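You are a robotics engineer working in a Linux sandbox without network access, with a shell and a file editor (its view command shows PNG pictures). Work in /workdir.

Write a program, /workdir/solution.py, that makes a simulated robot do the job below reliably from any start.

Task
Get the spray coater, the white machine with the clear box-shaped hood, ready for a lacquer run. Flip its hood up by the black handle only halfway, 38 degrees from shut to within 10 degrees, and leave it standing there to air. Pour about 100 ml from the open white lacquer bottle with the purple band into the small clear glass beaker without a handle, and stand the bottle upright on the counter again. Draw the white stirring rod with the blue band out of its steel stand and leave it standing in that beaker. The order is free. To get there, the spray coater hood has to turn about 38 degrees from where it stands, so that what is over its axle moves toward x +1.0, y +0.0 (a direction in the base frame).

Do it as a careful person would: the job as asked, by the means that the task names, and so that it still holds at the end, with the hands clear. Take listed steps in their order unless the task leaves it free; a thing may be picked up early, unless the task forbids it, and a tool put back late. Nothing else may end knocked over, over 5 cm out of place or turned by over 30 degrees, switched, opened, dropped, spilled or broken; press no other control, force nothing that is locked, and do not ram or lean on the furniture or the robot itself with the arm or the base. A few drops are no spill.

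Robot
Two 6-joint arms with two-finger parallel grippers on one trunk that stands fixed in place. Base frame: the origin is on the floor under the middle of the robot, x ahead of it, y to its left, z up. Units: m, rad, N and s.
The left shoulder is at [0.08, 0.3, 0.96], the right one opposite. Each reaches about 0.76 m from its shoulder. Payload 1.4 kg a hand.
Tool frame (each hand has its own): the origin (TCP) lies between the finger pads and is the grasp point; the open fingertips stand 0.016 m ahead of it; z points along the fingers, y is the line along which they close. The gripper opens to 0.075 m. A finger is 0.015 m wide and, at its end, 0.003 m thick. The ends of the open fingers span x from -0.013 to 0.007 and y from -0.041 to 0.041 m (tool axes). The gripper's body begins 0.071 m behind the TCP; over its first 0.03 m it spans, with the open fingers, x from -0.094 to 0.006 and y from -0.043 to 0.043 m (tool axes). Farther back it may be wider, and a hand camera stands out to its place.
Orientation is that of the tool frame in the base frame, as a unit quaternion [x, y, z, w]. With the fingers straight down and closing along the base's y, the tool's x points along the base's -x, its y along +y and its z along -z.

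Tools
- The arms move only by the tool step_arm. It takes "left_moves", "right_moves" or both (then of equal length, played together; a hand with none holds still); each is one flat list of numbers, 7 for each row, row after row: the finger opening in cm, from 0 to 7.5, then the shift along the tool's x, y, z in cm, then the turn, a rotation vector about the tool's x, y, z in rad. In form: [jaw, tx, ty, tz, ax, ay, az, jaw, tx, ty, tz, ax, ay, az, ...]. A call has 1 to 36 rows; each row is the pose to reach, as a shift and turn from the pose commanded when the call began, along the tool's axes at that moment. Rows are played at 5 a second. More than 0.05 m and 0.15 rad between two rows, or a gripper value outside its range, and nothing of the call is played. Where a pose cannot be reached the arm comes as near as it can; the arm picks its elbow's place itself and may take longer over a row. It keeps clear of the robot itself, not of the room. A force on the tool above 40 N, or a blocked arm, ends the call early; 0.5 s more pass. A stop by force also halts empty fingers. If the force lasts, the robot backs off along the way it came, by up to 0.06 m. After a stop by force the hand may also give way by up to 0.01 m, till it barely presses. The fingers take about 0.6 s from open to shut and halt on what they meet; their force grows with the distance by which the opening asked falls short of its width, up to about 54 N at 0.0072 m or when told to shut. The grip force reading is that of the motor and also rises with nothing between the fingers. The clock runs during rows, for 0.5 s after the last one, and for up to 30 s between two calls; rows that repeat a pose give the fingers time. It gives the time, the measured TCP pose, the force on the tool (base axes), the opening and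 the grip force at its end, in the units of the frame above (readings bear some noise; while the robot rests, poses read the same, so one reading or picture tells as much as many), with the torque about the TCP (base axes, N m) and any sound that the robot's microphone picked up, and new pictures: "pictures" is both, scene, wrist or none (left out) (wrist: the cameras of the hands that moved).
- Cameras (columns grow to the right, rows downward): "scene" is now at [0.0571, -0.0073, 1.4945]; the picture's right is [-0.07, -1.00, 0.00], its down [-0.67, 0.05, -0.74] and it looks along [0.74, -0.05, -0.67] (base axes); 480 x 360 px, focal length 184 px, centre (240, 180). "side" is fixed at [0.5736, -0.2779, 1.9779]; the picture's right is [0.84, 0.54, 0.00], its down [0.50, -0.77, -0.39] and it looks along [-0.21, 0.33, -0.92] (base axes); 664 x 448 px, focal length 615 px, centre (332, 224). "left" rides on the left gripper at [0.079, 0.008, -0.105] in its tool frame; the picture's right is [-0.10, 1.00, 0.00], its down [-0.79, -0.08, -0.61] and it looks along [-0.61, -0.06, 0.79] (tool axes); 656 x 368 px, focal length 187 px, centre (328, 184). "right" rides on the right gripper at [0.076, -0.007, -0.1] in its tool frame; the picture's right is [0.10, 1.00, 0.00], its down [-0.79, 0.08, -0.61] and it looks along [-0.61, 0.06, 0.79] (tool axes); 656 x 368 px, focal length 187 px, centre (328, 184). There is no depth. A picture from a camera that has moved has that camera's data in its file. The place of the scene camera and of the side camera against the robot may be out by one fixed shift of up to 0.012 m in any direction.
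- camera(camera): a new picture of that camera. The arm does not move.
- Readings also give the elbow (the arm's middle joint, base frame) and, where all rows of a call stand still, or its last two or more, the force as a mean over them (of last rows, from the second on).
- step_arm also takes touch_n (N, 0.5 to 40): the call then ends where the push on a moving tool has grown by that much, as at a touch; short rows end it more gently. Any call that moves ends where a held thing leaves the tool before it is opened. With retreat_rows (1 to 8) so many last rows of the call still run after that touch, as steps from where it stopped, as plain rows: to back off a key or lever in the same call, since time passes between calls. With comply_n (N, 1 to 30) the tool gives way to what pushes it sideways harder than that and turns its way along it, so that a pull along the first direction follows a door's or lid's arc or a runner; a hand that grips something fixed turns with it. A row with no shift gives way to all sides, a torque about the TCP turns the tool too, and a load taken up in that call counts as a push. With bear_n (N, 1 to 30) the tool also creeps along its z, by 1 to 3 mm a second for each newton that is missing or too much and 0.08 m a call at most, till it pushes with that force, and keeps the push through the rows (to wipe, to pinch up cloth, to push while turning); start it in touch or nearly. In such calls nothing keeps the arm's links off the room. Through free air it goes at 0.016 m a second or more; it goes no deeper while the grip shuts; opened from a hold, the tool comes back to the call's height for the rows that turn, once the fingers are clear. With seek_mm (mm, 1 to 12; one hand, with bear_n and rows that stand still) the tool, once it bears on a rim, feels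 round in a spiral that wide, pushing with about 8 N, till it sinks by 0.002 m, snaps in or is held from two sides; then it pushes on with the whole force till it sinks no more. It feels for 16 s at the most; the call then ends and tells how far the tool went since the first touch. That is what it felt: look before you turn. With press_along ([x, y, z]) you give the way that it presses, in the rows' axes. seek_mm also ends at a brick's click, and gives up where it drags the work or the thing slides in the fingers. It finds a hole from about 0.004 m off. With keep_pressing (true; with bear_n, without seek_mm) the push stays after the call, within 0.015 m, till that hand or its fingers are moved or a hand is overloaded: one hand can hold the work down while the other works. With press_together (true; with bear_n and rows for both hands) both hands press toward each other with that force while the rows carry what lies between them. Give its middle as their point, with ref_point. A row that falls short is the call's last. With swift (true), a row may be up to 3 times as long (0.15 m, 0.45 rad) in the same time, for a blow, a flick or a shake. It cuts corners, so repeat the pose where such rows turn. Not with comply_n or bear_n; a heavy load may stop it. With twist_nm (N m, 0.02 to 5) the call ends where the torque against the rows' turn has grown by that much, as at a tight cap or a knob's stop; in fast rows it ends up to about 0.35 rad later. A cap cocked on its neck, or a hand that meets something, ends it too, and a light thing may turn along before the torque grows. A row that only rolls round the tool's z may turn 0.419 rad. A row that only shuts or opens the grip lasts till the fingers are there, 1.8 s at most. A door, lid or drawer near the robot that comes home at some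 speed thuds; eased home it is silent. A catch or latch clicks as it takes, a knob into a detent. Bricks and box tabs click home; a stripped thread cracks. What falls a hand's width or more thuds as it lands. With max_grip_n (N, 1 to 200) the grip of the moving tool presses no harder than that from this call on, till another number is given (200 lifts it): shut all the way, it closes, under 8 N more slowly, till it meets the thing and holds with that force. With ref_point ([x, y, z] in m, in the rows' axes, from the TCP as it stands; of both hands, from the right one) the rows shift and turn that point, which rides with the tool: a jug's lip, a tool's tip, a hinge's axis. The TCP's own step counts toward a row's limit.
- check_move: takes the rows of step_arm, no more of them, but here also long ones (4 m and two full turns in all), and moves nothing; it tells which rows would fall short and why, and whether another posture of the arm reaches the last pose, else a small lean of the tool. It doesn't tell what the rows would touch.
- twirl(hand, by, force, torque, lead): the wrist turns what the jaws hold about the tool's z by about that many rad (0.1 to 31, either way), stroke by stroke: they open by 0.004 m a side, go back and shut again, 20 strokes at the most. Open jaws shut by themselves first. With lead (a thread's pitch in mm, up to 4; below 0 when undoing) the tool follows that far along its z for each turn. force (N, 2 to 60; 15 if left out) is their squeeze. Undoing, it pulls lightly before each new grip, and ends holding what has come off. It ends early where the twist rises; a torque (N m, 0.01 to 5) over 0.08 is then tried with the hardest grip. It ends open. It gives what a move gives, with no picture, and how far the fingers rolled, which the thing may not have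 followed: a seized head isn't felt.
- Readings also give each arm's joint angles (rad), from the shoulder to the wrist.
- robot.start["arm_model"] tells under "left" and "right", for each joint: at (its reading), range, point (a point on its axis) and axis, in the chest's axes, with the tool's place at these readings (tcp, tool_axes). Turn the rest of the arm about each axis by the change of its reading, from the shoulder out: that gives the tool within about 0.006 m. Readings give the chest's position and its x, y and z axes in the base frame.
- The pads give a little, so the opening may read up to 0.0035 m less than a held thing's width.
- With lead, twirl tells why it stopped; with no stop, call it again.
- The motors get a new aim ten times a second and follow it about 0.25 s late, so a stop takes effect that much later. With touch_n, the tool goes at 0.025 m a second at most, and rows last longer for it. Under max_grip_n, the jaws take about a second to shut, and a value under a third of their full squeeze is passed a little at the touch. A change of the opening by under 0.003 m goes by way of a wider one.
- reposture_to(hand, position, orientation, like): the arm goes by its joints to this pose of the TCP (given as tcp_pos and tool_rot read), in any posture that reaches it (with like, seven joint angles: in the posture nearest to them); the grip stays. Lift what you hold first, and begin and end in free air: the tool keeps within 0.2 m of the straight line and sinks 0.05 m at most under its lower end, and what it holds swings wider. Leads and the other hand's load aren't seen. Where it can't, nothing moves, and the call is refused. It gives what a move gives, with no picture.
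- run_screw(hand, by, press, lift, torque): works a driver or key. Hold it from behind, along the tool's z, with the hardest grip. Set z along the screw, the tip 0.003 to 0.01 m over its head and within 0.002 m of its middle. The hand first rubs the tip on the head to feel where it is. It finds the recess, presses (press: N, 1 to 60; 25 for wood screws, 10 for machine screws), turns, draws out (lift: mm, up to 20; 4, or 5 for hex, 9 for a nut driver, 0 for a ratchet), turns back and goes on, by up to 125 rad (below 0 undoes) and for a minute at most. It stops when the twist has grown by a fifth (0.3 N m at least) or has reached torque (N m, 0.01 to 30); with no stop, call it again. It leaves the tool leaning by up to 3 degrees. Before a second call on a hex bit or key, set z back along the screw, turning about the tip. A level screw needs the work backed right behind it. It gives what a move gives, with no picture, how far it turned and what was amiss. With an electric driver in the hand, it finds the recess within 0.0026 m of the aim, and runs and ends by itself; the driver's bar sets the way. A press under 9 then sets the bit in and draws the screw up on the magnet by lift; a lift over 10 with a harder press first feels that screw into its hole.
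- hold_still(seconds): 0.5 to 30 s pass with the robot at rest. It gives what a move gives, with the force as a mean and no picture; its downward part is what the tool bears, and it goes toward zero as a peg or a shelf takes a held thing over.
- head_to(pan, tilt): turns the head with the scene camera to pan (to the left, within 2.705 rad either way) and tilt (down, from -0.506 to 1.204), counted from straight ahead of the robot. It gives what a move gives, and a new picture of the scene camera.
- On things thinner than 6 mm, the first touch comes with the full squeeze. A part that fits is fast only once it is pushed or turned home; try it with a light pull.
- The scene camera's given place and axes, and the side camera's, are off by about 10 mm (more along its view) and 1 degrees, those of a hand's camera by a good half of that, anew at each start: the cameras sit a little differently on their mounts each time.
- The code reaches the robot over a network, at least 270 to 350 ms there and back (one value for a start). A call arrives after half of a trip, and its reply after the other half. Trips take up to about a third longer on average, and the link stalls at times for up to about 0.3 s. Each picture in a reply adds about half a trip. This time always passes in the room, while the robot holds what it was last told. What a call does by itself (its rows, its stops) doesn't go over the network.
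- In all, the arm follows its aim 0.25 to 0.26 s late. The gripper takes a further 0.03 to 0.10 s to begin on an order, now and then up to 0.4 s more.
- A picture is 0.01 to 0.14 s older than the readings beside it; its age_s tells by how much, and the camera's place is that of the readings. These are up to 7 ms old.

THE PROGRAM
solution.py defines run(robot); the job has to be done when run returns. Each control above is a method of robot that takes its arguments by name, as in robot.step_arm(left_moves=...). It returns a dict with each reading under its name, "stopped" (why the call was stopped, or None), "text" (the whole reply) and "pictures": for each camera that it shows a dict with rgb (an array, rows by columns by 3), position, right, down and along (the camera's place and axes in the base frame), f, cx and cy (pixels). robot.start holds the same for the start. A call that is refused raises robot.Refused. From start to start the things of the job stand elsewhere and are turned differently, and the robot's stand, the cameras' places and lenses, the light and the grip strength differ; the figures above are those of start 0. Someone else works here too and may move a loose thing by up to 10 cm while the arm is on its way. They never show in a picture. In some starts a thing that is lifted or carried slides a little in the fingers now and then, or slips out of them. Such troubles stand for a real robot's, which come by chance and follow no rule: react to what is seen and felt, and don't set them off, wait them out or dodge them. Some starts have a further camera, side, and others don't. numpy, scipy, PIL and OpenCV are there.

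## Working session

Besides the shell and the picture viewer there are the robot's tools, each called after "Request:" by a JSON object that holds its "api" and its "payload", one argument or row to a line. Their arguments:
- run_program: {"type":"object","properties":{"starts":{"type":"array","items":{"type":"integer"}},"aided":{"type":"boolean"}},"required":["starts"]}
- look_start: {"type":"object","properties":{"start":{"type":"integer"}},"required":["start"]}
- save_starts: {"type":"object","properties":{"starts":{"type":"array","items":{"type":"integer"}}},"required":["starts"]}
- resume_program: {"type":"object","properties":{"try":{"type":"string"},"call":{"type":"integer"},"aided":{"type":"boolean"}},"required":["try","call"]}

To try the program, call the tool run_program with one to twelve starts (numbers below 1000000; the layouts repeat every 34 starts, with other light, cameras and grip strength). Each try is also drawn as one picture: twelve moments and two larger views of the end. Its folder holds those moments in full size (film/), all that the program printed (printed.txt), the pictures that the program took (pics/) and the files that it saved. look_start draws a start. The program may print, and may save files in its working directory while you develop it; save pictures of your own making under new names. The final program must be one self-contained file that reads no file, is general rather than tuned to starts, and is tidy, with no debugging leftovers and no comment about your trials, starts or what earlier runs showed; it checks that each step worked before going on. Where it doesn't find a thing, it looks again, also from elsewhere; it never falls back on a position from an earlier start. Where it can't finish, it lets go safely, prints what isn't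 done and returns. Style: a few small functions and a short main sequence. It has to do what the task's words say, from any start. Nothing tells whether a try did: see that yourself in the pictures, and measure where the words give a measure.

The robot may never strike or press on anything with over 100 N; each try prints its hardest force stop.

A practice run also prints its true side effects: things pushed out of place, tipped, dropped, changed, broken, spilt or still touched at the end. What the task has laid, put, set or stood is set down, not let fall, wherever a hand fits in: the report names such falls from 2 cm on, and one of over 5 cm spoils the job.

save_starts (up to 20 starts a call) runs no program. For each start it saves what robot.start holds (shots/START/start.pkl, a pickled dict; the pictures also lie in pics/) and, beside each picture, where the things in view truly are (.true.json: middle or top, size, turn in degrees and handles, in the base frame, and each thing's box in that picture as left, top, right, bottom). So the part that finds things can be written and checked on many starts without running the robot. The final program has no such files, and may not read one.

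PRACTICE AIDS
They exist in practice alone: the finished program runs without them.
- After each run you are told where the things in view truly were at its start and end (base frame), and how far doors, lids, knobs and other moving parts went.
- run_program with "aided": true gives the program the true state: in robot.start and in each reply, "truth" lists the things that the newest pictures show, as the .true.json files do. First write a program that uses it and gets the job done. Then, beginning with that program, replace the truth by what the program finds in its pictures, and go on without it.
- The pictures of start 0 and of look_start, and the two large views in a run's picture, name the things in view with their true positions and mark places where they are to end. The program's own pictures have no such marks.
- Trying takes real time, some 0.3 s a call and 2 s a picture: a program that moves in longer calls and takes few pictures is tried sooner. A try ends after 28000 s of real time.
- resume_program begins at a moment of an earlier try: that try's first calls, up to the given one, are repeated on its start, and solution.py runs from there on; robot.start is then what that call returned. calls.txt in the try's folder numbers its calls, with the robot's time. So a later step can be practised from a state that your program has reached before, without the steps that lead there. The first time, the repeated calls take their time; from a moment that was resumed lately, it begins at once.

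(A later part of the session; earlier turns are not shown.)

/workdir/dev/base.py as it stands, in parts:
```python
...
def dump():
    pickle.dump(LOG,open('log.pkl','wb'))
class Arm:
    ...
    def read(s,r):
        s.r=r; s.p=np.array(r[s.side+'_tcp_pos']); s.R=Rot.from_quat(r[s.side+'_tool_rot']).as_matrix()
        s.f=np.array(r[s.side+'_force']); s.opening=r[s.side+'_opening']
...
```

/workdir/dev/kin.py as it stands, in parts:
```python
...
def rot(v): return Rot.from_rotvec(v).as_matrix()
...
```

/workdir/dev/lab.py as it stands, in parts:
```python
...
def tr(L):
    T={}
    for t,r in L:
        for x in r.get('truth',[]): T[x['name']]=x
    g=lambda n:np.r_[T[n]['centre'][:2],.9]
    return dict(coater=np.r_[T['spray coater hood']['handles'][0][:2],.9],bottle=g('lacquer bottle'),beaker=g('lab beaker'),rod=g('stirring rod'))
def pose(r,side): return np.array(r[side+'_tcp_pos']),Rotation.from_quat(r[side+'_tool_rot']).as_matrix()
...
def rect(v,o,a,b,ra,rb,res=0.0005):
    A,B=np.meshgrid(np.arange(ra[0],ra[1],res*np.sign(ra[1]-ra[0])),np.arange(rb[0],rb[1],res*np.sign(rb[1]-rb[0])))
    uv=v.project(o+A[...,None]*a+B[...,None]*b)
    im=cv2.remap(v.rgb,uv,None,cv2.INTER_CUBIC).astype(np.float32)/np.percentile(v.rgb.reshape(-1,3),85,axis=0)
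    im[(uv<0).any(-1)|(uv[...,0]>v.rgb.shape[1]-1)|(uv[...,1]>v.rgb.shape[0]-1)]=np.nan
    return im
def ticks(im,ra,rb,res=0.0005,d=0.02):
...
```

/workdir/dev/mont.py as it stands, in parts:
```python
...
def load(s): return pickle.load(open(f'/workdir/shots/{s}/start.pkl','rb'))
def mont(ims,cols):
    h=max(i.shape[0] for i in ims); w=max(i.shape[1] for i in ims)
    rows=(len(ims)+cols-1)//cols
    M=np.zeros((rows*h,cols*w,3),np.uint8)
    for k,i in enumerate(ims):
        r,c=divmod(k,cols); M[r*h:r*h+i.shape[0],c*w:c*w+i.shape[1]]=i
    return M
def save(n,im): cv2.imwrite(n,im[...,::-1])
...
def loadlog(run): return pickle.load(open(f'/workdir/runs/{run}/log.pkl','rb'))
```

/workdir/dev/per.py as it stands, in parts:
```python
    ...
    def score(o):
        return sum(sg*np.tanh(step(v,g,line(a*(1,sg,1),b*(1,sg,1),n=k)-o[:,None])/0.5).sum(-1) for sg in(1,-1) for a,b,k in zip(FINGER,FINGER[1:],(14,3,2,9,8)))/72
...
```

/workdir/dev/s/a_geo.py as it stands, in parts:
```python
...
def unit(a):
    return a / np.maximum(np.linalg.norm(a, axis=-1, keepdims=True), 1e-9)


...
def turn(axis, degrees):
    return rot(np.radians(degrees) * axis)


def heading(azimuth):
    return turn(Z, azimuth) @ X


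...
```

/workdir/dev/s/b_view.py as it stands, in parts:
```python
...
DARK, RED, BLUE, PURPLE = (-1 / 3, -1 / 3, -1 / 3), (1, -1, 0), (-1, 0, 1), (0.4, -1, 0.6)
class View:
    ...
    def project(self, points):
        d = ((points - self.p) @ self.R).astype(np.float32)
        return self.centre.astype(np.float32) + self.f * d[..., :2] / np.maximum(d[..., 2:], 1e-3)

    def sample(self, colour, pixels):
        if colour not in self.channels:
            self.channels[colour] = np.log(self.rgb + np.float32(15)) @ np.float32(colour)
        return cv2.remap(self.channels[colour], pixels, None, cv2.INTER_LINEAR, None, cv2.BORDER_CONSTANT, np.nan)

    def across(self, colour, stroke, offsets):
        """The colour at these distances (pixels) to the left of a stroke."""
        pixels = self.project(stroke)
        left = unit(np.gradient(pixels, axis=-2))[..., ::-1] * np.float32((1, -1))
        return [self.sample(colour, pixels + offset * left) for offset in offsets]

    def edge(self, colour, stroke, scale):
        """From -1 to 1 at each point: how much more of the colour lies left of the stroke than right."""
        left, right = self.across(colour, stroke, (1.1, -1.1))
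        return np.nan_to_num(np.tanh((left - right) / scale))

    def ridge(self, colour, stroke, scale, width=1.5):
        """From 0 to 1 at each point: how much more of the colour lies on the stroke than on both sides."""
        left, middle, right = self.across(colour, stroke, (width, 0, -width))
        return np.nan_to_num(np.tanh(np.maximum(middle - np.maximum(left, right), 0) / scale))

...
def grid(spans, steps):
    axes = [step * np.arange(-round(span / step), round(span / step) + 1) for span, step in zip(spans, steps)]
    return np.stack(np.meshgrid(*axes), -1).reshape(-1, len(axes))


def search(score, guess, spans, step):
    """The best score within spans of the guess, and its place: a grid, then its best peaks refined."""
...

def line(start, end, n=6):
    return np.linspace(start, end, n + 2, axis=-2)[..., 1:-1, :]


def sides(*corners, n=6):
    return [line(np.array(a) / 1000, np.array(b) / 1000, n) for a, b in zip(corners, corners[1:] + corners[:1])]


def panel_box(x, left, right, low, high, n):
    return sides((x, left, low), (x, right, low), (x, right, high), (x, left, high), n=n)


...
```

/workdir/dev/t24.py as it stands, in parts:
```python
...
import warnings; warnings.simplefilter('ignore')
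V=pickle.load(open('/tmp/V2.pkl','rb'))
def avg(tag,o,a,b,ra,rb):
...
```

View /tmp/a.png

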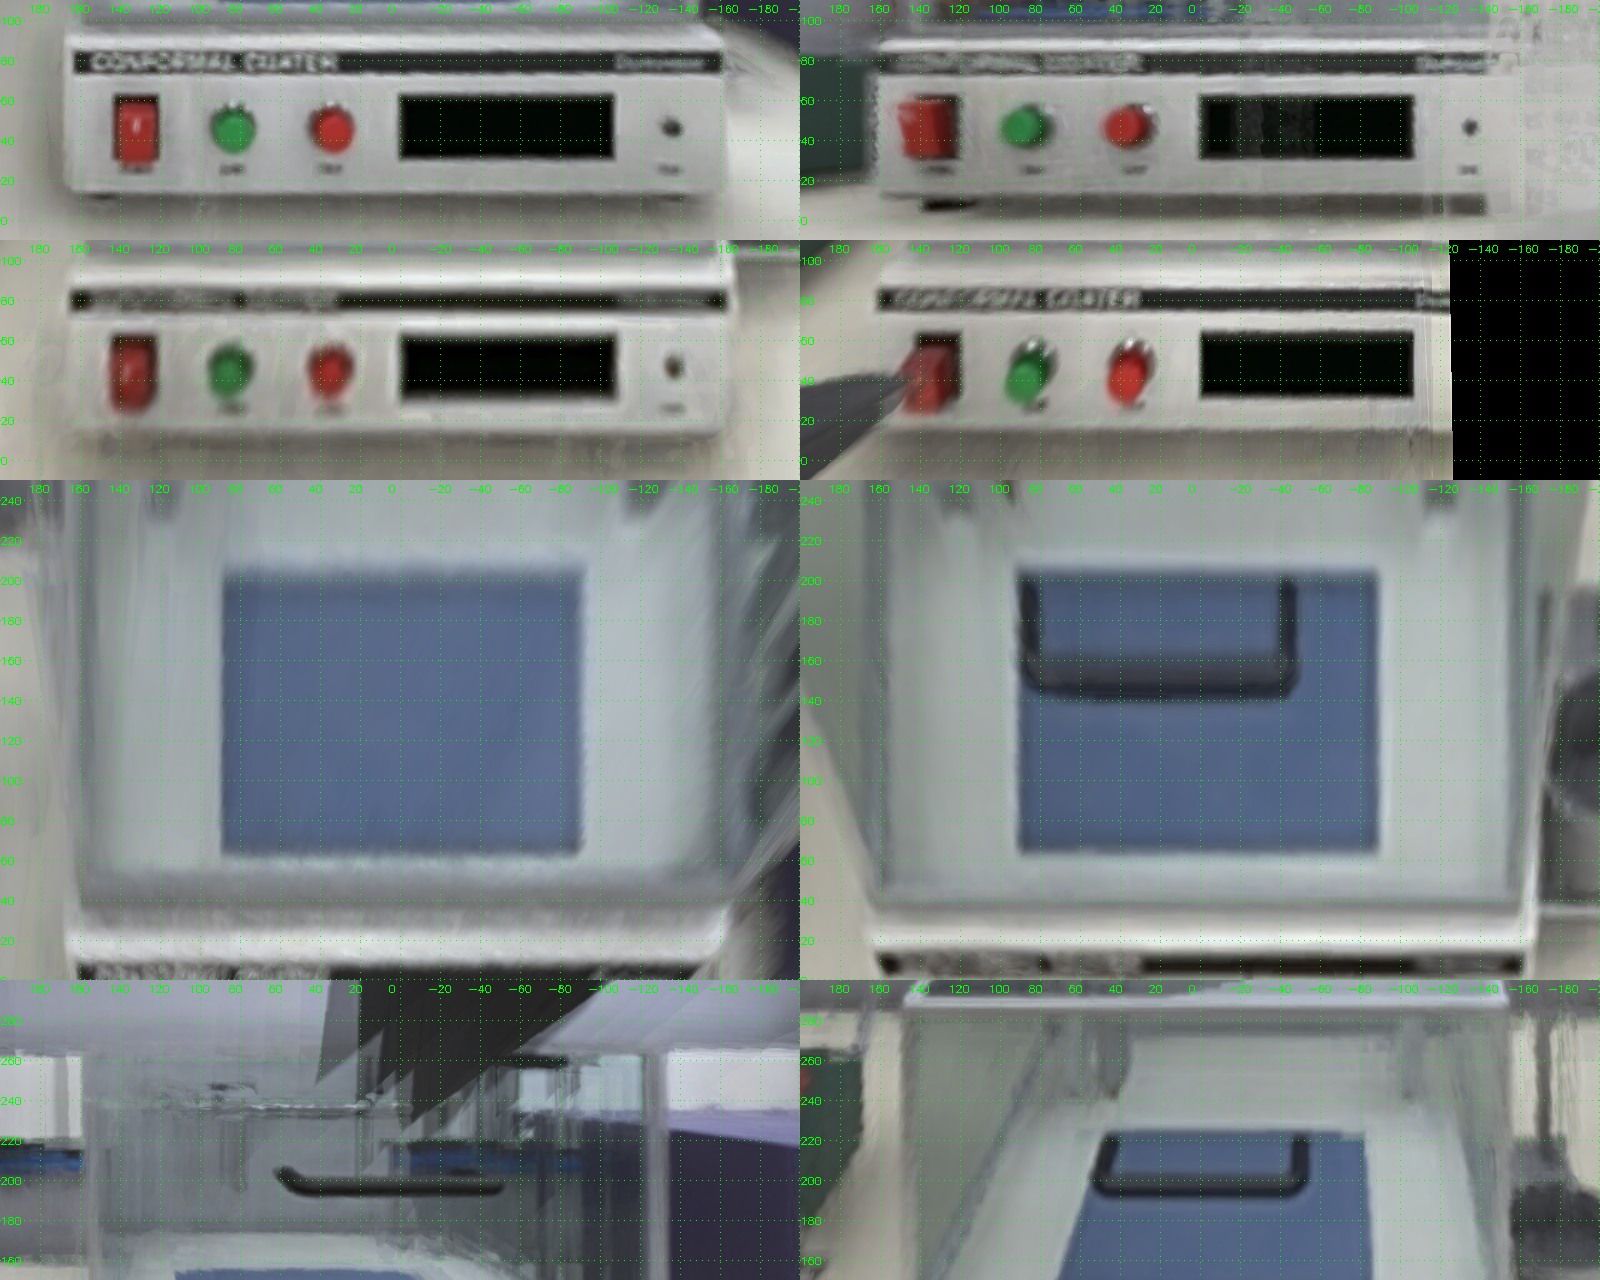

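```bash
cd /workdir/dev && cat > t25.py <<'EOF'
from lab import *
V=[v for v in pickle.load(open('/tmp/V2.pkl','rb')).values() if v.sc>.35]
P=dict(px=21,dl=0,dr=-106,d0=32,d1=62,s0=74,s1=84,se=161,bz=90,b0=66,b1=205,by=89,br=9.5,wx=14,wl=141,wr=123,w0=33,w1=59,hr=5,lo=14)
def ring(y,r):
    a=np.linspace(0,2*np.pi,10,endpoint=False); return np.c_[np.full(10,14.5),y-r*np.cos(a),46+r*np.sin(a)]/1000
def handle(view,at,r):
    c=at+HANDLE; n=unit(np.cross(Y,view.p-c))*r/1000
    return [view.edge(DARK,line(c[:,0]+sg*n[:,0]-sg*.04*Y,c[:,0]+sg*n[:,0]+sg*.04*Y,10),.8)*-1 for sg in(1,-1)]
def parts(view,places,P):
    at=places[:,None]; g=P.get
    o=dict(disp=[view.edge(DARK,at+s,1.5) for s in panel_box(g('px'),g('dl'),g('dr'),g('d0'),g('d1'),8)],
     strip=[view.edge(DARK,at+s,1.5) for s in panel_box(g('px'),g('se'),-g('se'),g('s0'),g('s1'),12)[::2]],
     sw=[view.edge(RED,at+s,.7) for s in panel_box(g('wx'),g('wl'),g('wr'),g('w0'),g('w1'),3)],
     but=[view.edge(RED,at+ring(34,g('br')),.7),-view.edge(RED,at+ring(84,g('br')),.7)],
     bed=[view.edge(BLUE,at+s,.5) for s in sides((g('b0'),g('by'),g('bz')),(g('b0'),-g('by'),g('bz')),(g('b1'),-g('by'),g('bz')),(g('b1'),g('by'),g('bz')))],
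     handle=handle(view,at,g('hr')))
    return {k:np.concatenate(x,-1) for k,x in o.items()}
def sc(v,c,P): return np.concatenate(list(parts(v,c,P).values()),-1).mean(-1)
print({k:round(float(np.mean([parts(v,v.T['coater'][None],P)[k].mean() for v in V])),2) for k in('disp','strip','sw','but','bed','handle')})
tot=lambda P:np.mean([sc(v,v.T['coater'][None],P)[0] for v in V])
for it in range(8):
    for v in V:
        c=v.T['coater']
        for st in(.001,.0005,.00025):
            cc=c+grid([2*st]*3,[st]*3); c=cc[sc(v,cc,P).argmax()]
        v.p+=v.T['coater']-c
    for k in P:
        if k=='lo': continue
        P[k]=max((P[k]+d for d in(-1,-.4,0,.4,1)),key=lambda x:tot({**P,k:x}))
    print(round(tot(P),4),{k:round(x,1) for k,x in P.items()},flush=True)
print({k:round(float(np.mean([parts(v,v.T['coater'][None],P)[k].mean() for v in V])),2) for k in('disp','strip','sw','but','bed','handle')})
EOF
timeout 560 python t25.py
```

```text
{'disp': 0.63, 'strip': 0.39, 'sw': 0.48, 'but': 0.57, 'bed': 0.28, 'handle': -0.39}
0.4098 {'px': 20, 'dl': -0.4, 'dr': -105.6, 'd0': 31.6, 'd1': 61, 's0': 73, 's1': 84.4, 'se': 160, 'bz': 89, 'b0': 65, 'b1': 204, 'by': 88, 'br': 9.5, 'wx': 15, 'wl': 142, 'wr': 122, 'w0': 32, 'w1': 60, 'hr': 4, 'lo': 14}
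0.4462 {'px': 19, 'dl': -0.8, 'dr': -105.2, 'd0': 31.2, 'd1': 61, 's0': 72.6, 's1': 84.4, 'se': 159, 'bz': 88.6, 'b0': 64.6, 'b1': 203, 'by': 87.6, 'br': 9.5, 'wx': 15, 'wl': 141.6, 'wr': 121, 'w0': 31.6, 'w1': 61, 'hr': 3.6, 'lo': 14}
0.4598 {'px': 18.6, 'dl': -0.8, 'dr': -104.8, 'd0': 31.2, 'd1': 61, 's0': 72.2, 's1': 84.0, 'se': 158, 'bz': 88.6, 'b0': 63.6, 'b1': 202, 'by': 88.0, 'br': 9.5, 'wx': 15, 'wl': 141.2, 'wr': 121, 'w0': 31.2, 'w1': 62, 'hr': 3.6, 'lo': 14}
0.4653 {'px': 18.6, 'dl': -0.8, 'dr': -104.8, 'd0': 30.8, 'd1': 61, 's0': 72.2, 's1': 83.6, 'se': 157, 'bz': 88.6, 'b0': 63.6, 'b1': 201, 'by': 88.0, 'br': 9.5, 'wx': 14.6, 'wl': 140.8, 'wr': 121, 'w0': 31.2, 'w1': 62.4, 'hr': 4.0, 'lo': 14}
0.4693 {'px': 18.6, 'dl': -0.8, 'dr': -104.8, 'd0': 30.8, 'd1': 60.6, 's0': 71.8, 's1': 83.6, 'se': 156, 'bz': 88.6, 'b0': 63.2, 'b1': 200, 'by': 88.0, 'br': 9.5, 'wx': 14.6, 'wl': 140.4, 'wr': 121, 'w0': 31.2, 'w1': 62.4, 'hr': 4.0, 'lo': 14}
0.4713 {'px': 18.6, 'dl': -0.8, 'dr': -104.8, 'd0': 30.4, 'd1': 60.6, 's0': 71.8, 's1': 83.6, 'se': 155, 'bz': 88.6, 'b0': 63.2, 'b1': 199.6, 'by': 88.0, 'br': 9.5, 'wx': 14.2, 'wl': 140.4, 'wr': 120.6, 'w0': 31.2, 'w1': 62.4, 'hr': 4.0, 'lo': 14}
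0.4729 {'px': 18.6, 'dl': -0.8, 'dr': -104.8, 'd0': 30.4, 'd1': 60.6, 's0': 71.8, 's1': 83.2, 'se': 154, 'bz': 89.0, 'b0': 62.8, 'b1': 198.6, 'by': 88.0, 'br': 9.5, 'wx': 14.2, 'wl': 140.4, 'wr': 120.6, 'w0': 31.2, 'w1': 62.4, 'hr': 4.0, 'lo': 14}
0.4739 {'px': 18.6, 'dl': -0.8, 'dr': -104.8, 'd0': 30.4, 'd1': 60.6, 's0': 71.8, 's1': 83.2, 'se': 153, 'bz': 89.0, 'b0': 62.8, 'b1': 198.6, 'by': 88.0, 'br': 9.5, 'wx': 13.8, 'wl': 140.4, 'wr': 120.6, 'w0': 31.2, 'w1': 62.8, 'hr': 4.0, 'lo': 14}
{'disp': 0.66, 'strip': 0.46, 'sw': 0.54, 'but': 0.59, 'bed': 0.28, 'handle': 0.26}
```

```bash
cd /workdir/dev && sed -i 's/,10),.8)\*-1 for/,10),.8) for/' t25.py && timeout 560 python t25.py | tail -4
```

```text
0.5308 {'px': 19.8, 'dl': -0.8, 'dr': -108.0, 'd0': 30.4, 'd1': 61.6, 's0': 73, 's1': 84.6, 'se': 155, 'bz': 91.2, 'b0': 64.0, 'b1': 203.6, 'by': 90.2, 'br': 9.5, 'wx': 15.6, 'wl': 144.6, 'wr': 123.2, 'w0': 30.8, 'w1': 63.4, 'hr': 4.2, 'lo': 14}
0.5318 {'px': 19.8, 'dl': -0.8, 'dr': -108.0, 'd0': 30.4, 'd1': 61.2, 's0': 73, 's1': 84.6, 'se': 154, 'bz': 91.6, 'b0': 63.6, 'b1': 203.2, 'by': 90.2, 'br': 9.9, 'wx': 15.6, 'wl': 144.6, 'wr': 123.2, 'w0': 30.8, 'w1': 63.4, 'hr': 4.2, 'lo': 14}
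0.5322 {'px': 19.8, 'dl': -1.2, 'dr': -108.0, 'd0': 30.4, 'd1': 61.2, 's0': 73, 's1': 84.6, 'se': 153, 'bz': 91.6, 'b0': 63.6, 'b1': 203.2, 'by': 90.2, 'br': 9.9, 'wx': 15.6, 'wl': 144.6, 'wr': 123.2, 'w0': 30.8, 'w1': 63.4, 'hr': 4.2, 'lo': 14}
{'disp': 0.66, 'strip': 0.48, 'sw': 0.57, 'but': 0.58, 'bed': 0.29, 'handle': 0.6}
```

```bash
cd /workdir/dev && cat > t26.py <<'EOF'
from lab import *
import warnings; warnings.simplefilter('ignore')
V=pickle.load(open('/tmp/V2.pkl','rb'))
R=.0003
def avg(tag,n,z,vertical,ra,rb):
    ims=[]
    for k,v in V.items():
        if k[1]!=tag or v.sc<.3: continue
        c=v.T[n]+z*Z; u=unit((c-v.p)*(1,1,0)); w=np.cross(Z,u)
        ims.append(rect(v,c,w,Z if vertical else u,ra,rb,R))
    return ticks(np.nanmedian(ims,0),ra,rb,R,.01)
a=(.05,-.05)
r1=[avg(t,'beaker',z,0,a,a) for t in('head','rod','hood') for z in(.003,.095)]
r2=[avg(t,n,0,1,a,(.215,-.035)) for t,n in(('bot','beaker'),('bot','bottle'),('head','bottle'),('rod','bottle'),('rod','rod'),('head','rod'))]
save('/tmp/a.png',np.concatenate([mont(r1,6),mont(r2,6)]))
EOF
python t26.py
```

```text
(no output)
```

View /tmp/a.png

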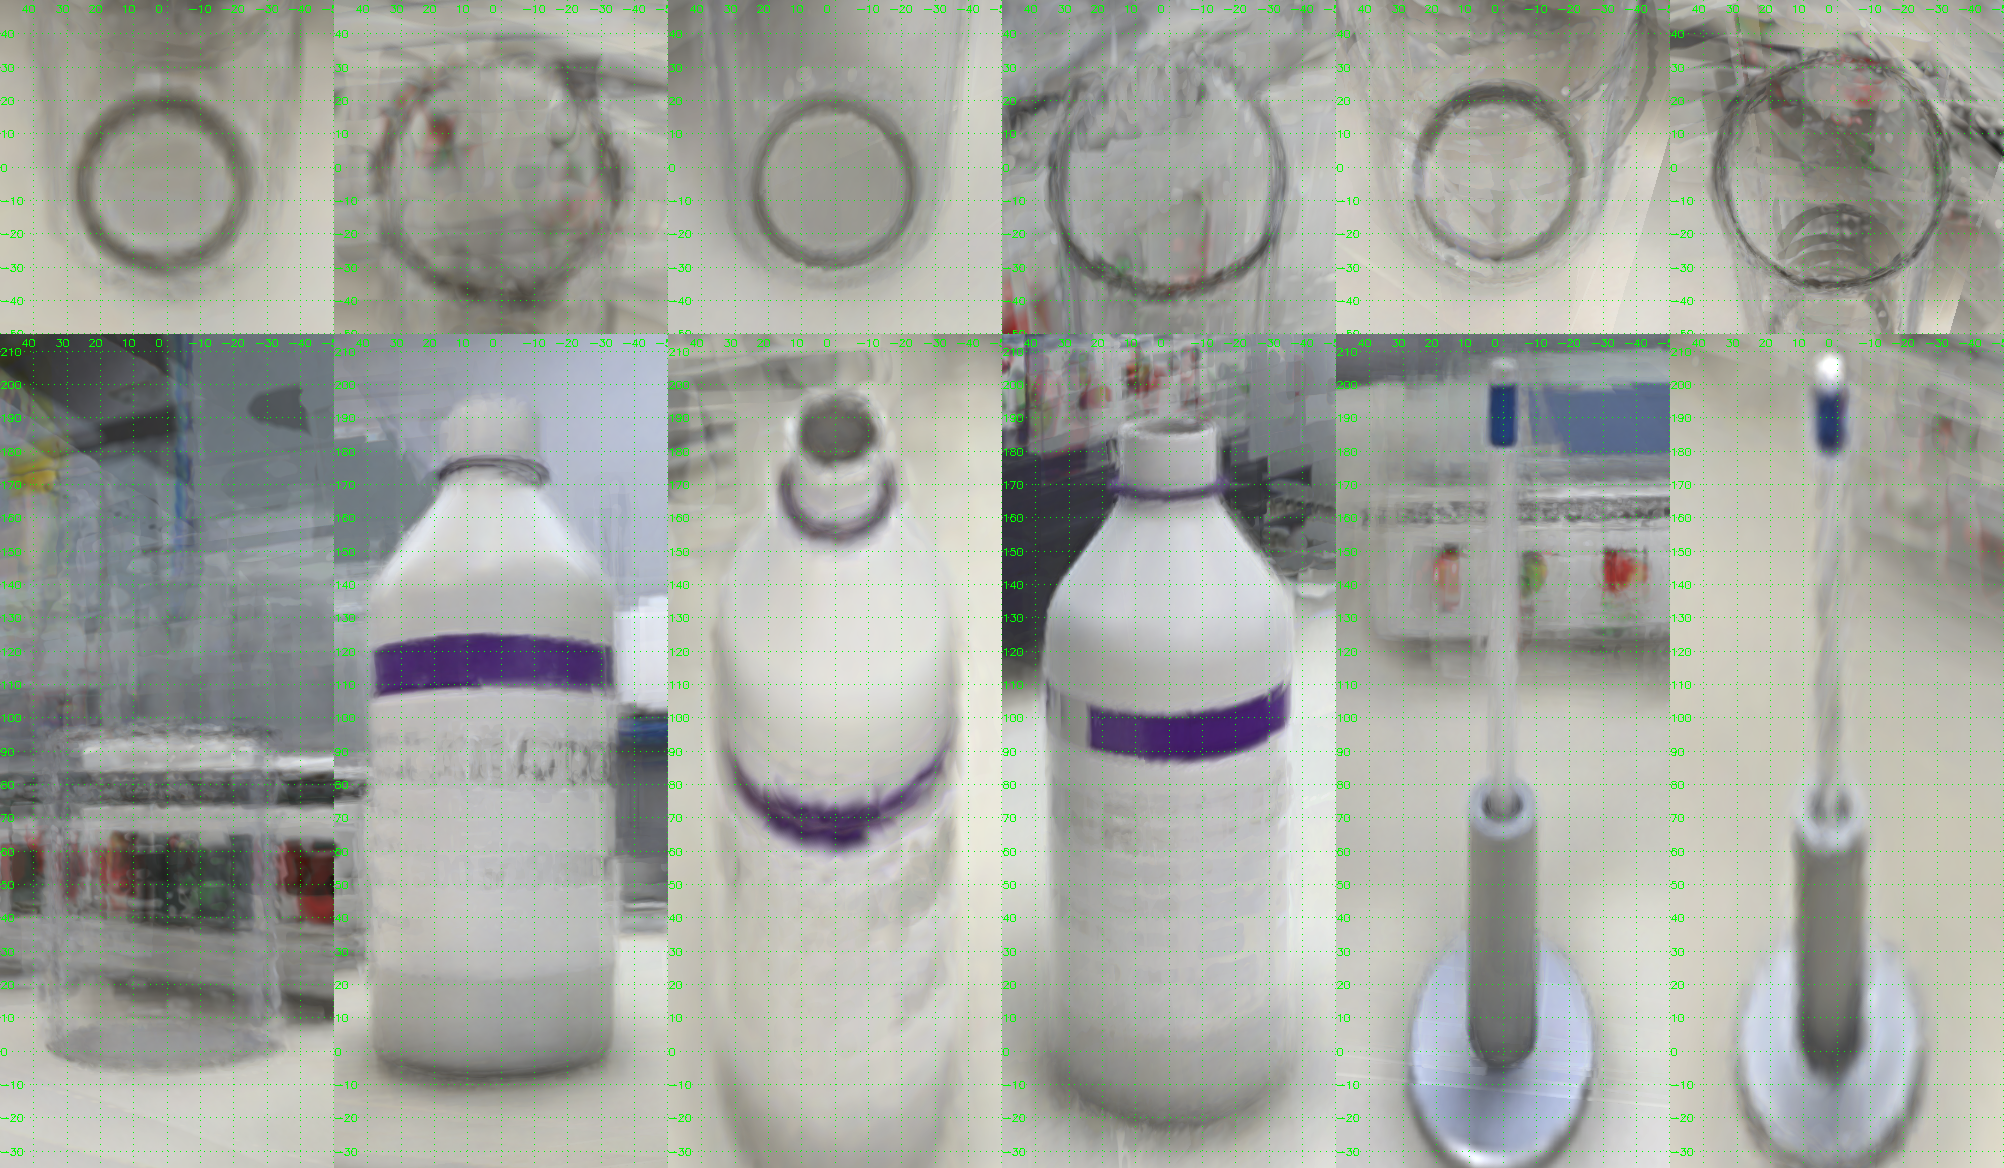

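```bash
cd /workdir/dev && python - <<'EOF'
s=open('s/b_view.py').read()
i=s.index('def line(start')
open('s/b_view.py','w').write(s[:i].rstrip()+'\n')
EOF
cat > s/c_models.py <<'EOF'


def line(start, end, n):
    return np.linspace(start, end, n + 2, axis=-2)[..., 1:-1, :]


def sides(corners, n):
    corners = np.array(corners) / 1000
    return [line(a, b, n) for a, b in zip(corners, np.roll(corners, -1, 0))]


def panel_box(x, left, right, low, high, n):
    return sides([(x, left, low), (x, right, low), (x, right, high), (x, left, high)], n)


def button(y):
    a = np.linspace(0, 2 * np.pi, 10, endpoint=False)
    return np.c_[np.full(10, 14.5), y - 9.7 * np.cos(a), 46 + 9.7 * np.sin(a)] / 1000


def around(view, places, height, radius, angle, n, axis=Z):
    """A stroke on round things standing at places. Each of height, radius and angle is a number or
    (from, to); angle 0 faces the camera, -1 and 1 are the left and right outline."""
    height, radius, angle = (np.linspace(*np.broadcast_to(v, 2), n)[:, None] for v in (height, radius, angle))
    axis = np.asarray(axis)[..., None, :]
    right = np.cross(axis, view.p - places[:, None])
    angle = angle * np.arccos(np.minimum(radius / np.linalg.norm(right, axis=-1, keepdims=True), 0.5))
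    right = unit(right)
    return places[:, None] + height * axis + radius * (np.cos(angle) * np.cross(right, axis) + np.sin(angle) * right)


def outline(view, places, height, radius, n, axis=Z):
    """Both sides of round things, each with the thing on its left."""
    return [around(view, places, height, radius, 1, n, axis), around(view, places, height, radius, -1, n, axis)[:, ::-1]]


def either_way(edge):
    """For an outline that may be lighter or darker than what lies behind it."""
    return np.abs(edge.reshape(len(edge), -1, 3).mean(-1)).repeat(3, 1)


def mean(parts):
    return np.concatenate(parts, -1).mean(-1)


def coater_score(view, places):
    """Display, name strip, switch, buttons and blue bed. The coater's place is under the shut hood's handle."""
    at = places[:, None]
    dark = panel_box(20, -1, -107, 30.5, 61.5, 8) + panel_box(20, 158, -158, 73, 84.5, 12)[::2]
    red = panel_box(15, 143.5, 122.5, 31, 63, 3) + [button(34), button(84)[::-1]]
    blue = sides([(64, 90, 91), (64, -90, 91), (203, -90, 91), (203, 90, 91)], 6)
    return mean([view.edge(colour, at + stroke, scale) for colour, strokes, scale in
                 ((DARK, dark, 1.5), (RED, red, 0.7), (BLUE, blue, 0.5)) for stroke in strokes])


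def handle_score(view, places):
    """The black bar whose middle is at places."""
    return mean([view.edge(DARK, s, 0.8) for s in outline(view, places, (-0.04, 0.04), 0.0043, 12, Y)])


def bottle_score(view, places, axis=Z):
    def ring(height, radius, angle, n):
        return around(view, places, height, radius, angle, n, axis)

    body = outline(view, places, (0.012, 0.128), BOTTLE_R, 12, axis) + [ring(0.001, 0.0335, (-0.8, 0.8), 9)]
    body += outline(view, places, (0.143, 0.164), (0.0315, 0.0165), 3, axis)
    band = [ring(0.101, BOTTLE_R, (-0.85, 0.85), 12), ring(0.116, BOTTLE_R, (0.85, -0.85), 12)]
    return mean([either_way(view.edge(DARK, s, 0.25)) for s in body]
                + [view.edge(PURPLE, s, 0.3) for s in band]
                + [view.ridge(DARK, ring(0.171, 0.0155, (-1, 1), 10), 0.3),
                   view.edge(DARK, ring(BOTTLE_H, 0.0105, (-2, 1.7), 12), 0.6)])


def beaker_score(view, places):
    """The dark rim and the ring in the bottom."""
    width = max(1.5, 0.005 * view.f / np.linalg.norm(places[0] - view.p))
    return mean([view.ridge(DARK, around(view, places, 0.094, 0.0345, (-2, 2), 32), 0.2),
                 view.ridge(DARK, around(view, places, 0.001, 0.0245, (-2, 2), 32), 0.2, width)])


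def rod_score(view, places, axis=Z):
    """The rod whose lower end is at places."""
    band = outline(view, places, (0.177, 0.19), ROD_R, 6, axis)
    ends = [around(view, places, 0.174, ROD_R, (-0.4, 0.4), 4, axis), around(view, places, 0.193, ROD_R, (0.4, -0.4), 4, axis)]
    shaft = outline(view, places, (0.075, 0.165), ROD_R, 6, axis)
    return mean([view.edge(BLUE, s, 0.5) for s in band + ends] + [either_way(view.edge(DARK, s, 0.25)) for s in shaft])


def stand_score(view, places):
    """The steel stand with the rod in it."""
    tube = outline(view, places, (0.015, 0.065), 0.01, 8)
    foot = around(view, places, 0.005, 0.028, (-1.4, 1.4), 16)
    return (mean([view.edge(DARK, s, 0.4) for s in tube] + [view.edge(BLUE, foot, 0.15)]) + rod_score(view, places + 0.008 * Z)) / 2


FINGER = np.array([(-42.4, 37.5, -32.7), (-8.8, 37.5, 16.3), (3.2, 37.5, 16.2), (4, 40, 16.4),
                   (6.9, 43.1, -14.4), (8, 50.7, -35.7)]) / 1000


def finger_score(view, shifts):
    """The outline of the open fingers, in the tool's frame."""
    return mean([-side * view.edge(DARK, line(a, b, n) * (1, side, 1) - shifts[:, None], 1.2)
                 for side in (1, -1) for a, b, n in zip(FINGER, FINGER[1:], (14, 3, 2, 9, 8))])
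EOF
cat >> lab.py <<'EOF'
MODELS=dict(bottle=bottle_score,beaker=beaker_score,rod=stand_score)
def margin(score,true,guess,spans,step):
    s,c=search(score,guess,spans,step)
    s2,c2=search(lambda p:np.where(np.linalg.norm(p-true,axis=1)>.025,score(p),-1),guess,spans,step)
    return s,1000*(c-true),s2,1000*(c2-true)
EOF
cat > t27.py <<'EOF'
from lab import *
V=pickle.load(open('/tmp/V2.pkl','rb'))
for k,v in V.items():
    s,c=search(lambda c:coater_score(v,c),v.T['coater'],[.006]*3,.002); v.p+=v.T['coater']-c; v.sc=s; v.channels={}
pickle.dump(V,open('/tmp/V2.pkl','wb'))
for tag in sys.argv[1:]:
  print(tag)
  for k,v in V.items():
    if k[1]!=tag: continue
    out='%d %.2f'%(k[0],v.sc); t0=time.time()
    for n,m in MODELS.items():
        if tag=='head': a=(v.T['coater']-.08*X,[.14,.5,0],.004)
        else: a=(v.T[n],[.1,.1,0],.003)
        s,e,s2,e2=margin(lambda p:m(v,p),v.T[n],*a); out+=' | %s %.2f (%3d %3d) vs %.2f (%4d %4d)'%(n,s,*e[:2].round(),s2,*e2[:2])
    print(out,'%.1f'%(time.time()-t0))
EOF
python t27.py head rod bot
```

```text
headTraceback (most recent call last):
  File "/workdir/dev/t27.py", line 14, in <module>
    s,e,s2,e2=margin(lambda p:m(v,p),v.T[n],*a); out+=' | %s %.2f (%3d %3d) vs %.2f (%4d %4d)'%(n,s,*e[:2].round(),s2,*e2[:2])
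              ~~~~~~^^^^^^^^^^^^^^^^^^^^^^^^^^^
  File "/workdir/dev/lab.py", line 35, in margin
    s,c=search(score,guess,spans,step)
        ~~~~~~^^^^^^^^^^^^^^^^^^^^^^^^
  File "<string>", line 72, in search
  File "/workdir/dev/t27.py", line 14, in <lambda>
    s,e,s2,e2=margin(lambda p:m(v,p),v.T[n],*a); out+=' | %s %.2f (%3d %3d) vs %.2f (%4d %4d)'%(n,s,*e[:2].round(),s2,*e2[:2])
                              ~^^^^^
  File "<string>", line 78, in beaker_score
  File "<string>", line 39, in ridge
  File "<string>", line 30, in across
  File "<string>", line 24, in sample
cv2.error: OpenCV(4.12.0) /io/opencv/modules/imgproc/src/imgwarp.cpp:1821: error: (-215:Assertion failed) ((map1.type() == CV_32FC2 || map1.type() == CV_16SC2) && map2.empty()) || (map1.type() == CV_32FC1 && map2.type() == CV_32FC1) in function 'remap'
```

```bash
cd /workdir/dev && python - <<'EOF'
s=open('s/b_view.py').read()
s=s.replace('''        d = ((points - self.p) @ self.R).astype(np.float32)
        return self.centre.astype(np.float32) + self.f * d[..., :2] / np.maximum(d[..., 2:], 1e-3)''','''        d = (points - self.p) @ self.R
        return self.centre + self.f * d[..., :2] / np.maximum(d[..., 2:], 1e-3)''')
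s=s.replace("cv2.remap(self.channels[colour], pixels, None,","cv2.remap(self.channels[colour], np.float32(pixels), None,").replace("* np.float32((1, -1))","* (1, -1)")
open('s/b_view.py','w').write(s)
s=open('lab.py').read().replace("uv=v.project(o+A[...,None]*a+B[...,None]*b)","uv=np.float32(v.project(o+A[...,None]*a+B[...,None]*b))"); open('lab.py','w').write(s)
EOF
python t27.py head rod bot
```

```text
head
102 0.64 | bottle 0.53 ( -4  -3) vs 0.27 (  51  209) | beaker 0.75 ( -5  -1) vs 0.27 ( -37 -211) | rod 0.64 ( -3   3) vs 0.29 (  74  317) 1.2
103 0.63 | bottle 0.46 ( -3  -4) vs 0.31 ( -20  117) | beaker 0.77 ( -7  -2) vs 0.27 (  98  559) | rod 0.61 ( -3   3) vs 0.28 ( -27   -7) 1.1
104 0.64 | bottle 0.45 ( -3  -3) vs 0.29 (  91  -35) | beaker 0.77 ( -4   2) vs 0.25 ( 159 -286) | rod 0.58 ( -4   4) vs 0.27 ( 207   97) 1.1
105 0.68 | bottle 0.59 ( -4  -1) vs 0.29 ( 192  310) | beaker 0.67 ( -2  -1) vs 0.44 (  -1  577) | rod 0.65 ( -2   2) vs 0.28 (  68  302) 1.2
106 0.55 | bottle 0.40 ( -2  -4) vs 0.25 (  92  254) | beaker 0.47 ( -5   1) vs 0.28 ( -16  492) | rod 0.62 ( -6   1) vs 0.30 ( -26   -6) 1.2
107 0.63 | bottle 0.60 ( -4  -1) vs 0.29 (  31  357) | beaker 0.69 ( -5   3) vs 0.28 ( -95 -319) | rod 0.60 ( -3   3) vs 0.25 ( -25   -7) 1.2
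108 0.62 | bottle 0.54 ( -4  -2) vs 0.25 (  18  114) | beaker 0.65 ( -6  -2) vs 0.28 ( -38 -120) | rod 0.64 ( -3   2) vs 0.27 (  54  312) 1.2
109 0.59 | bottle 0.38 ( -2  -1) vs 0.22 (  80  734) | beaker 0.64 ( -5   2) vs 0.19 (  50 -448) | rod 0.60 ( -3   3) vs 0.27 ( 196   91) 1.2
110 0.63 | bottle 0.47 ( -5  -2) vs 0.28 ( 162  -59) | beaker 0.68 ( -6   1) vs 0.27 (  85 -235) | rod 0.65 ( -5   2) vs 0.30 ( 176  168) 1.2
111 0.64 | bottle 0.50 ( -4  -3) vs 0.27 ( 169  175) | beaker 0.64 ( -5   0) vs 0.34 (  99 -156) | rod 0.73 ( -4   3) vs 0.26 ( -24  -11) 1.2
112 0.64 | bottle 0.47 ( -3  -1) vs 0.28 ( 111  192) | beaker 0.57 ( -6   2) vs 0.25 (  56   -9) | rod 0.64 ( -2   1) vs 0.27 (  98  349) 1.2
113 0.60 | bottle 0.48 ( -3   0) vs 0.26 ( 124  233) | beaker 0.63 ( -4   2) vs 0.27 (   6  522) | rod 0.67 ( -3   2) vs 0.32 ( -26   -7) 1.3
rod
102 0.60 | bottle 0.40 (  0  -3) vs 0.16 (  68  -92) | beaker 0.42 ( -3  -2) vs 0.16 (  99  -44) | rod 0.40 (  6   1) vs 0.22 (  26    0) 0.5
103 0.64 | bottle 0.54 ( -1  -2) vs 0.23 (  66  -85) | beaker 0.66 ( -3   1) vs 0.16 (  82  -98) | rod 0.52 (  1   2) vs 0.27 ( -24    3) 0.5
104 0.61 | bottle 0.51 (  0  -4) vs 0.21 ( 104  -18) | beaker 0.45 ( -2   3) vs 0.18 (  79  -79) | rod 0.46 (  0   1) vs 0.18 (  28    0) 0.4
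105 0.59 | bottle 0.18 ( 94 -26) vs 0.18 (  94  -26) | beaker 0.67 ( -2  -1) vs 0.18 (  97   69) | rod 0.49 (  2   2) vs 0.23 ( -24    2) 0.4
106 0.52 | bottle 0.43 ( -1  -5) vs 0.23 (  36  -38) | beaker 0.57 ( -4   4) vs 0.16 (  80  -33) | rod 0.42 ( -1   6) vs 0.17 ( -23    8) 0.4
107 0.51 | bottle 0.19 (  1  -2) vs 0.18 (  97  -28) | beaker 0.76 ( -2   2) vs 0.21 (  47    6) | rod 0.57 (  1   0) vs 0.25 (  25    0) 0.4
108 0.62 | bottle 0.55 (  1  -4) vs 0.20 (  65  -84) | beaker 0.63 ( -3  -2) vs 0.13 (  24  -41) | rod 0.47 (  1  -1) vs 0.24 ( -25    1) 0.4
109 0.57 | bottle 0.35 (  2  -5) vs 0.24 (  99  -13) | beaker 0.67 ( -4   1) vs 0.16 (  40   11) | rod 0.50 (  1   1) vs 0.21 (  25    0) 0.4
110 0.62 | bottle 0.55 ( -1   1) vs 0.23 (  75  -94) | beaker 0.83 ( -3   2) vs 0.25 (  89  -31) | rod 0.60 (  1   1) vs 0.20 (  25    0) 0.4
111 0.47 | bottle 0.44 ( -2   1) vs 0.19 (  72   21) | beaker 0.37 ( -5   2) vs 0.13 (   2  -74) | rod 0.53 (  0   3) vs 0.22 (  25    0) 0.4
112 0.50 | bottle 0.44 ( -1  -6) vs 0.22 (  32  -47) | beaker 0.53 ( -5   2) vs 0.13 (  88  -89) | rod 0.49 (  4   1) vs 0.23 (  27    0) 0.4
113 0.53 | bottle 0.52 (  0   0) vs 0.19 (  68   79) | beaker 0.60 ( -2   3) vs 0.16 (  81  -52) | rod 0.52 (  2  -1) vs 0.28 ( -25    0) 0.4
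bot
102 0.48 | bottle 0.49 (-12  -3) vs 0.30 ( -24   -3) | beaker 0.20 ( -5  16) vs 0.19 (  19   27) | rod 0.55 (-12  -7) vs 0.40 ( -19  -18) 0.4
103 0.42 | bottle 0.45 ( -2   3) vs 0.22 ( -24   45) | beaker 0.22 (  2   4) vs 0.20 ( -29  -15) | rod 0.39 ( -4  -4) vs 0.28 (  43   29) 0.4
104 0.46 | bottle 0.41 ( -9  -2) vs 0.26 ( -24   -9) | beaker 0.13 ( 83 -76) vs 0.13 (  82  -76) | rod 0.45 (-13 -12) vs 0.43 ( -15  -19) 0.4
105 0.49 | bottle 0.44 ( -6  -3) vs 0.29 ( -23   -8) | beaker 0.35 (-12  -1) vs 0.33 ( -29   43) | rod 0.54 (-10 -11) vs 0.42 ( -15  -19) 0.4
106 0.38 | bottle 0.41 ( -7  -3) vs 0.23 ( -24   -7) | beaker 0.11 ( 61 -28) vs 0.11 (  61  -27) | rod 0.51 ( -8  -4) vs 0.41 ( -14  -20) 0.4
107 0.50 | bottle 0.46 ( -6  -1) vs 0.26 ( -25   -3) | beaker 0.19 ( 99 -72) vs 0.19 (  99  -72) | rod 0.49 ( -7  -4) vs 0.40 ( -15  -19) 0.4
108 0.40 | bottle 0.44 (-10  -5) vs 0.26 ( -23   -8) | beaker 0.12 (102  13) vs 0.12 ( 101   13) | rod 0.42 (-12  -8) vs 0.38 ( -17  -18) 0.4
109 0.55 | bottle 0.50 ( -6  -3) vs 0.30 (  76  100) | beaker 0.30 (-11  -6) vs 0.22 (  98    2) | rod 0.36 (102 -79) vs 0.36 ( 102  -78) 0.4
110 0.27 | bottle 0.38 ( -6  -1) vs 0.29 ( -23   -8) | beaker 0.09 ( 63 -80) vs 0.09 (  63  -80) | rod 0.43 ( -3   5) vs 0.36 (   7   23) 0.4
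111 0.27 | bottle 0.37 ( -4   0) vs 0.24 ( -22  -11) | beaker 0.13 ( 98   1) vs 0.13 (  98    0) | rod 0.38 ( -6  -4) vs 0.24 (  -2  -38) 0.4
112 0.41 | bottle 0.48 ( -5   0) vs 0.27 ( -38   -1) | beaker 0.23 ( 90 -77) vs 0.23 (  90  -76) | rod 0.57 ( -1   7) vs 0.50 ( -14  -21) 0.4
113 0.45 | bottle 0.42 ( -6   0) vs 0.26 ( -25   -1) | beaker 0.22 ( -1   2) vs 0.22 ( -32    2) | rod 0.48 ( -8  -6) vs 0.34 ( -15  -19) 0.4
```

```bash
cd /workdir/dev && python - <<'EOF'
s=open('lab.py').read()
s=s.replace("beaker=g('lab beaker'),","beaker=g('lab beaker')+.002*heading(T['lab beaker']['yaw']),"); open('lab.py','w').write(s)
EOF
cat > t28.py <<'EOF'
from lab import *
from scipy.optimize import least_squares
V=pickle.load(open('/tmp/V2.pkl','rb'))
for s in range(102,114):
    T=tr(loadlog(f'006_start{s}'))
    for k,v in V.items():
        if k[0]==s: v.T=T
# bundle adjustment: measure each stroke point's offset across the stroke, then solve for cameras and dimensions
P0=dict(px=20,dl=-1,dr=-107,d0=30.5,d1=61.5,s0=73,s1=84.5,bz=91,b0=64,b1=203,by=90,br=9.7,bx=14.5,bh=46,wx=15,wl=143.5,wr=122.5,w0=31,w1=63,hr=4.3,
  R=35.3,k0=101,k1=116,nz=171,nr=15.5,mz=188,mr=10.5,rz=94,rr=34.5,gz=1,gr=24.5,r0=182,r1=201,rw=4,tr=10,fr=28,fz=5)
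def strokes(v,P,tag):
    g=P.get; m=lambda k:P[k]/1000; at=v.T['coater'][None,None]; o=[]
    def btn(y):
        a=np.linspace(0,2*np.pi,10,endpoint=False); return np.c_[np.full(10,g('bx')),y-g('br')*np.cos(a),g('bh')+g('br')*np.sin(a)]/1000
    o+=[(DARK,at+s,'e',.6) for s in panel_box(g('px'),g('dl'),g('dr'),g('d0'),g('d1'),8)+panel_box(g('px'),158,-158,g('s0'),g('s1'),12)[::2]]
    o+=[(RED,at+s,'e',.3) for s in panel_box(g('wx'),g('wl'),g('wr'),g('w0'),g('w1'),3)+[btn(34),btn(84)[::-1]]]
    if tag!='bot': o+=[(BLUE,at+s,'e',.2) for s in sides([(g('b0'),g('by'),g('bz')),(g('b0'),-g('by'),g('bz')),(g('b1'),-g('by'),g('bz')),(g('b1'),g('by'),g('bz'))],6)]
    o+=[(DARK,s,'e',.4) for s in outline(v,at[0]+HANDLE,(-.04,.04),m('hr'),12,Y)]
    b=v.T['bottle'][None]; k=v.T['beaker'][None]; r=v.T['rod'][None]
    o+=[(PURPLE,around(v,b,m('k0'),m('R'),(-.85,.85),12),'e',.2),(PURPLE,around(v,b,m('k1'),m('R'),(.85,-.85),12),'e',.2),(DARK,around(v,b,m('nz'),m('nr'),(-1,1),10),'r',.15)]
    o+=[(DARK,s,'a',.12) for s in outline(v,b,(.012,.128),m('R'),12)]
    if tag=='head': o+=[(DARK,around(v,b,m('mz'),m('mr'),(-2,1.7),12),'e',.3)]
    if tag!='bot': o+=[(DARK,around(v,k,m('rz'),m('rr'),(-2,2),32),'r',.12),(DARK,around(v,k,m('gz'),m('gr'),(-2,2),32),'r',.12)]
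    o+=[(BLUE,s,'e',.3) for s in outline(v,r,(.185,.198),m('rw'),6)+[around(v,r,m('r0'),ROD_R,(-.4,.4),4),around(v,r,m('r1'),ROD_R,(.4,-.4),4)]]
    o+=[(DARK,s,'e',.2) for s in outline(v,r,(.015,.065),m('tr'),8)]
    return o
def measure(v,P,tag):
    uv,N,W=[],[],[]; ts=np.arange(-2,2.01,.1)
    for col,s,kind,th in strokes(v,P,tag):
        px=v.project(s); n=unit(np.gradient(px,axis=-2))[...,::-1]*(1,-1); f=lambda d:v.sample(col,px+d*n)[0]
        if kind=='r': E=np.array([f(t)-.5*(f(t+1.7)+f(t-1.7)) for t in ts])
        else: E=np.array([f(t+.9)-f(t-.9) for t in ts])
        E=np.nan_to_num(np.abs(E) if kind=='a' else E); i=E.argmax(0); w=np.maximum(E-.7*E.max(0),0); t=(w*ts[:,None]).sum(0)/(w.sum(0)+1e-9)
        uv.append(px[0]+t[:,None]*n[0]); N.append(n[0]); W.append((E.max(0)>th)&(i>1)&(i<len(ts)-2))
    return map(np.concatenate,(uv,N,W))
VV=[(k[1],v) for k,v in V.items() if v.sc>.35]
names=list(P0); P=dict(P0)
prior={k:10 for k in names}; prior.update(bx=1,bh=.7,R=.3,mz=.5,rz=1,gz=1.5,r1=3,fr=1,fz=1)
for it in range(5):
    H=np.zeros((len(names),)*2); G=np.zeros(len(names)); back=[]; rs=[]
    for tag,v in VV:
        uv,N,W=measure(v,P,tag); pts=lambda P:np.concatenate([s[1][0] for s in strokes(v,P,tag)]); X0=pts(P)
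        f=lambda Xs:((v.project(Xs)-uv)*N).sum(1); e=f(X0); w=W/(1+(e/.5)**2)/.4**2; rs+=list(e[W])
        Jp=np.array([(f(pts({**P,k:P[k]+.1}))-e)/.1 for k in names]).T
        Jc=np.array([(f(X0-1e-4*a)-e)/.1 for a in np.eye(3)]+[(f(v.p+(X0-v.p)@turn(a,.01))-e)/.01 for a in np.eye(3)]).T
        A=Jc.T@(w[:,None]*Jc)+np.diag([0,0,0,1/.3**2,1/.3**2,1/.3**2]); B=Jc.T@(w[:,None]*Jp); a=Jc.T@(w*e)
        if hasattr(v,'dr'): a[3:]+=v.dr/.3**2
        H+=Jp.T@(w[:,None]*Jp)-B.T@np.linalg.solve(A,B); G+=Jp.T@(w*e)-B.T@np.linalg.solve(A,a); back.append((A,B,a))
    pr=np.array([20/prior[k]**2 for k in names]); d=-np.linalg.solve(H+np.diag(pr),G+pr*np.array([P[k]-P0[k] for k in names]))
    for k,x in zip(names,d): P[k]+=x
    for (tag,v),(A,B,a) in zip(VV,back):
        c=-np.linalg.solve(A,a+B@d); v.p=v.p+c[:3]/1000; v.R=rot(np.radians(c[3:]))@v.R; v.dr=getattr(v,'dr',0)+c[3:]
    print('%.2f'%np.median(np.abs(rs)),{k:round(float(x),1) for k,x in P.items()})
np.set_printoptions(precision=2)
for t in('head','rod','bot','hood','park'): a=np.array([v.dr for tag,v in VV if tag==t]); print(t,a.mean(0),a.std(0))
for v in V.values(): v.channels={}
pickle.dump(V,open('/tmp/V3.pkl','wb'))
EOF
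timeout 570 python t28.py | tail -6
```

```text
0.24 {'px': 21.8, 'dl': -1.6, 'dr': -107.8, 'd0': 31.6, 'd1': 61.6, 's0': 73.6, 's1': 84.7, 'bz': 92.0, 'b0': 64.5, 'b1': 201.8, 'by': 88.8, 'br': 9.5, 'bx': 17.7, 'bh': 46.9, 'wx': 18.1, 'wl': 143.1, 'wr': 121.7, 'w0': 31.5, 'w1': 63.3, 'hr': 4.0, 'R': 35.7, 'k0': 105.1, 'k1': 116.9, 'nz': 171.6, 'nr': 14.8, 'mz': 188.2, 'mr': 11.4, 'rz': 94.5, 'rr': 34.4, 'gz': 0.9, 'gr': 23.9, 'r0': 185.4, 'r1': 201.9, 'rw': 3.5, 'tr': 10.2, 'fr': 28.0, 'fz': 5.0}
head [-0.02  0.08  0.06] [0.09 0.1  0.06]
rod [ 0.09 -0.01  0.22] [0.17 0.11 0.43]
bot [ 0.05 -0.15  0.07] [0.04 0.11 0.12]
hood [0.07 0.02 0.08] [0.14 0.08 0.1 ]
park [-0.07 -0.01 -0.09] [0.09 0.13 0.25]
```

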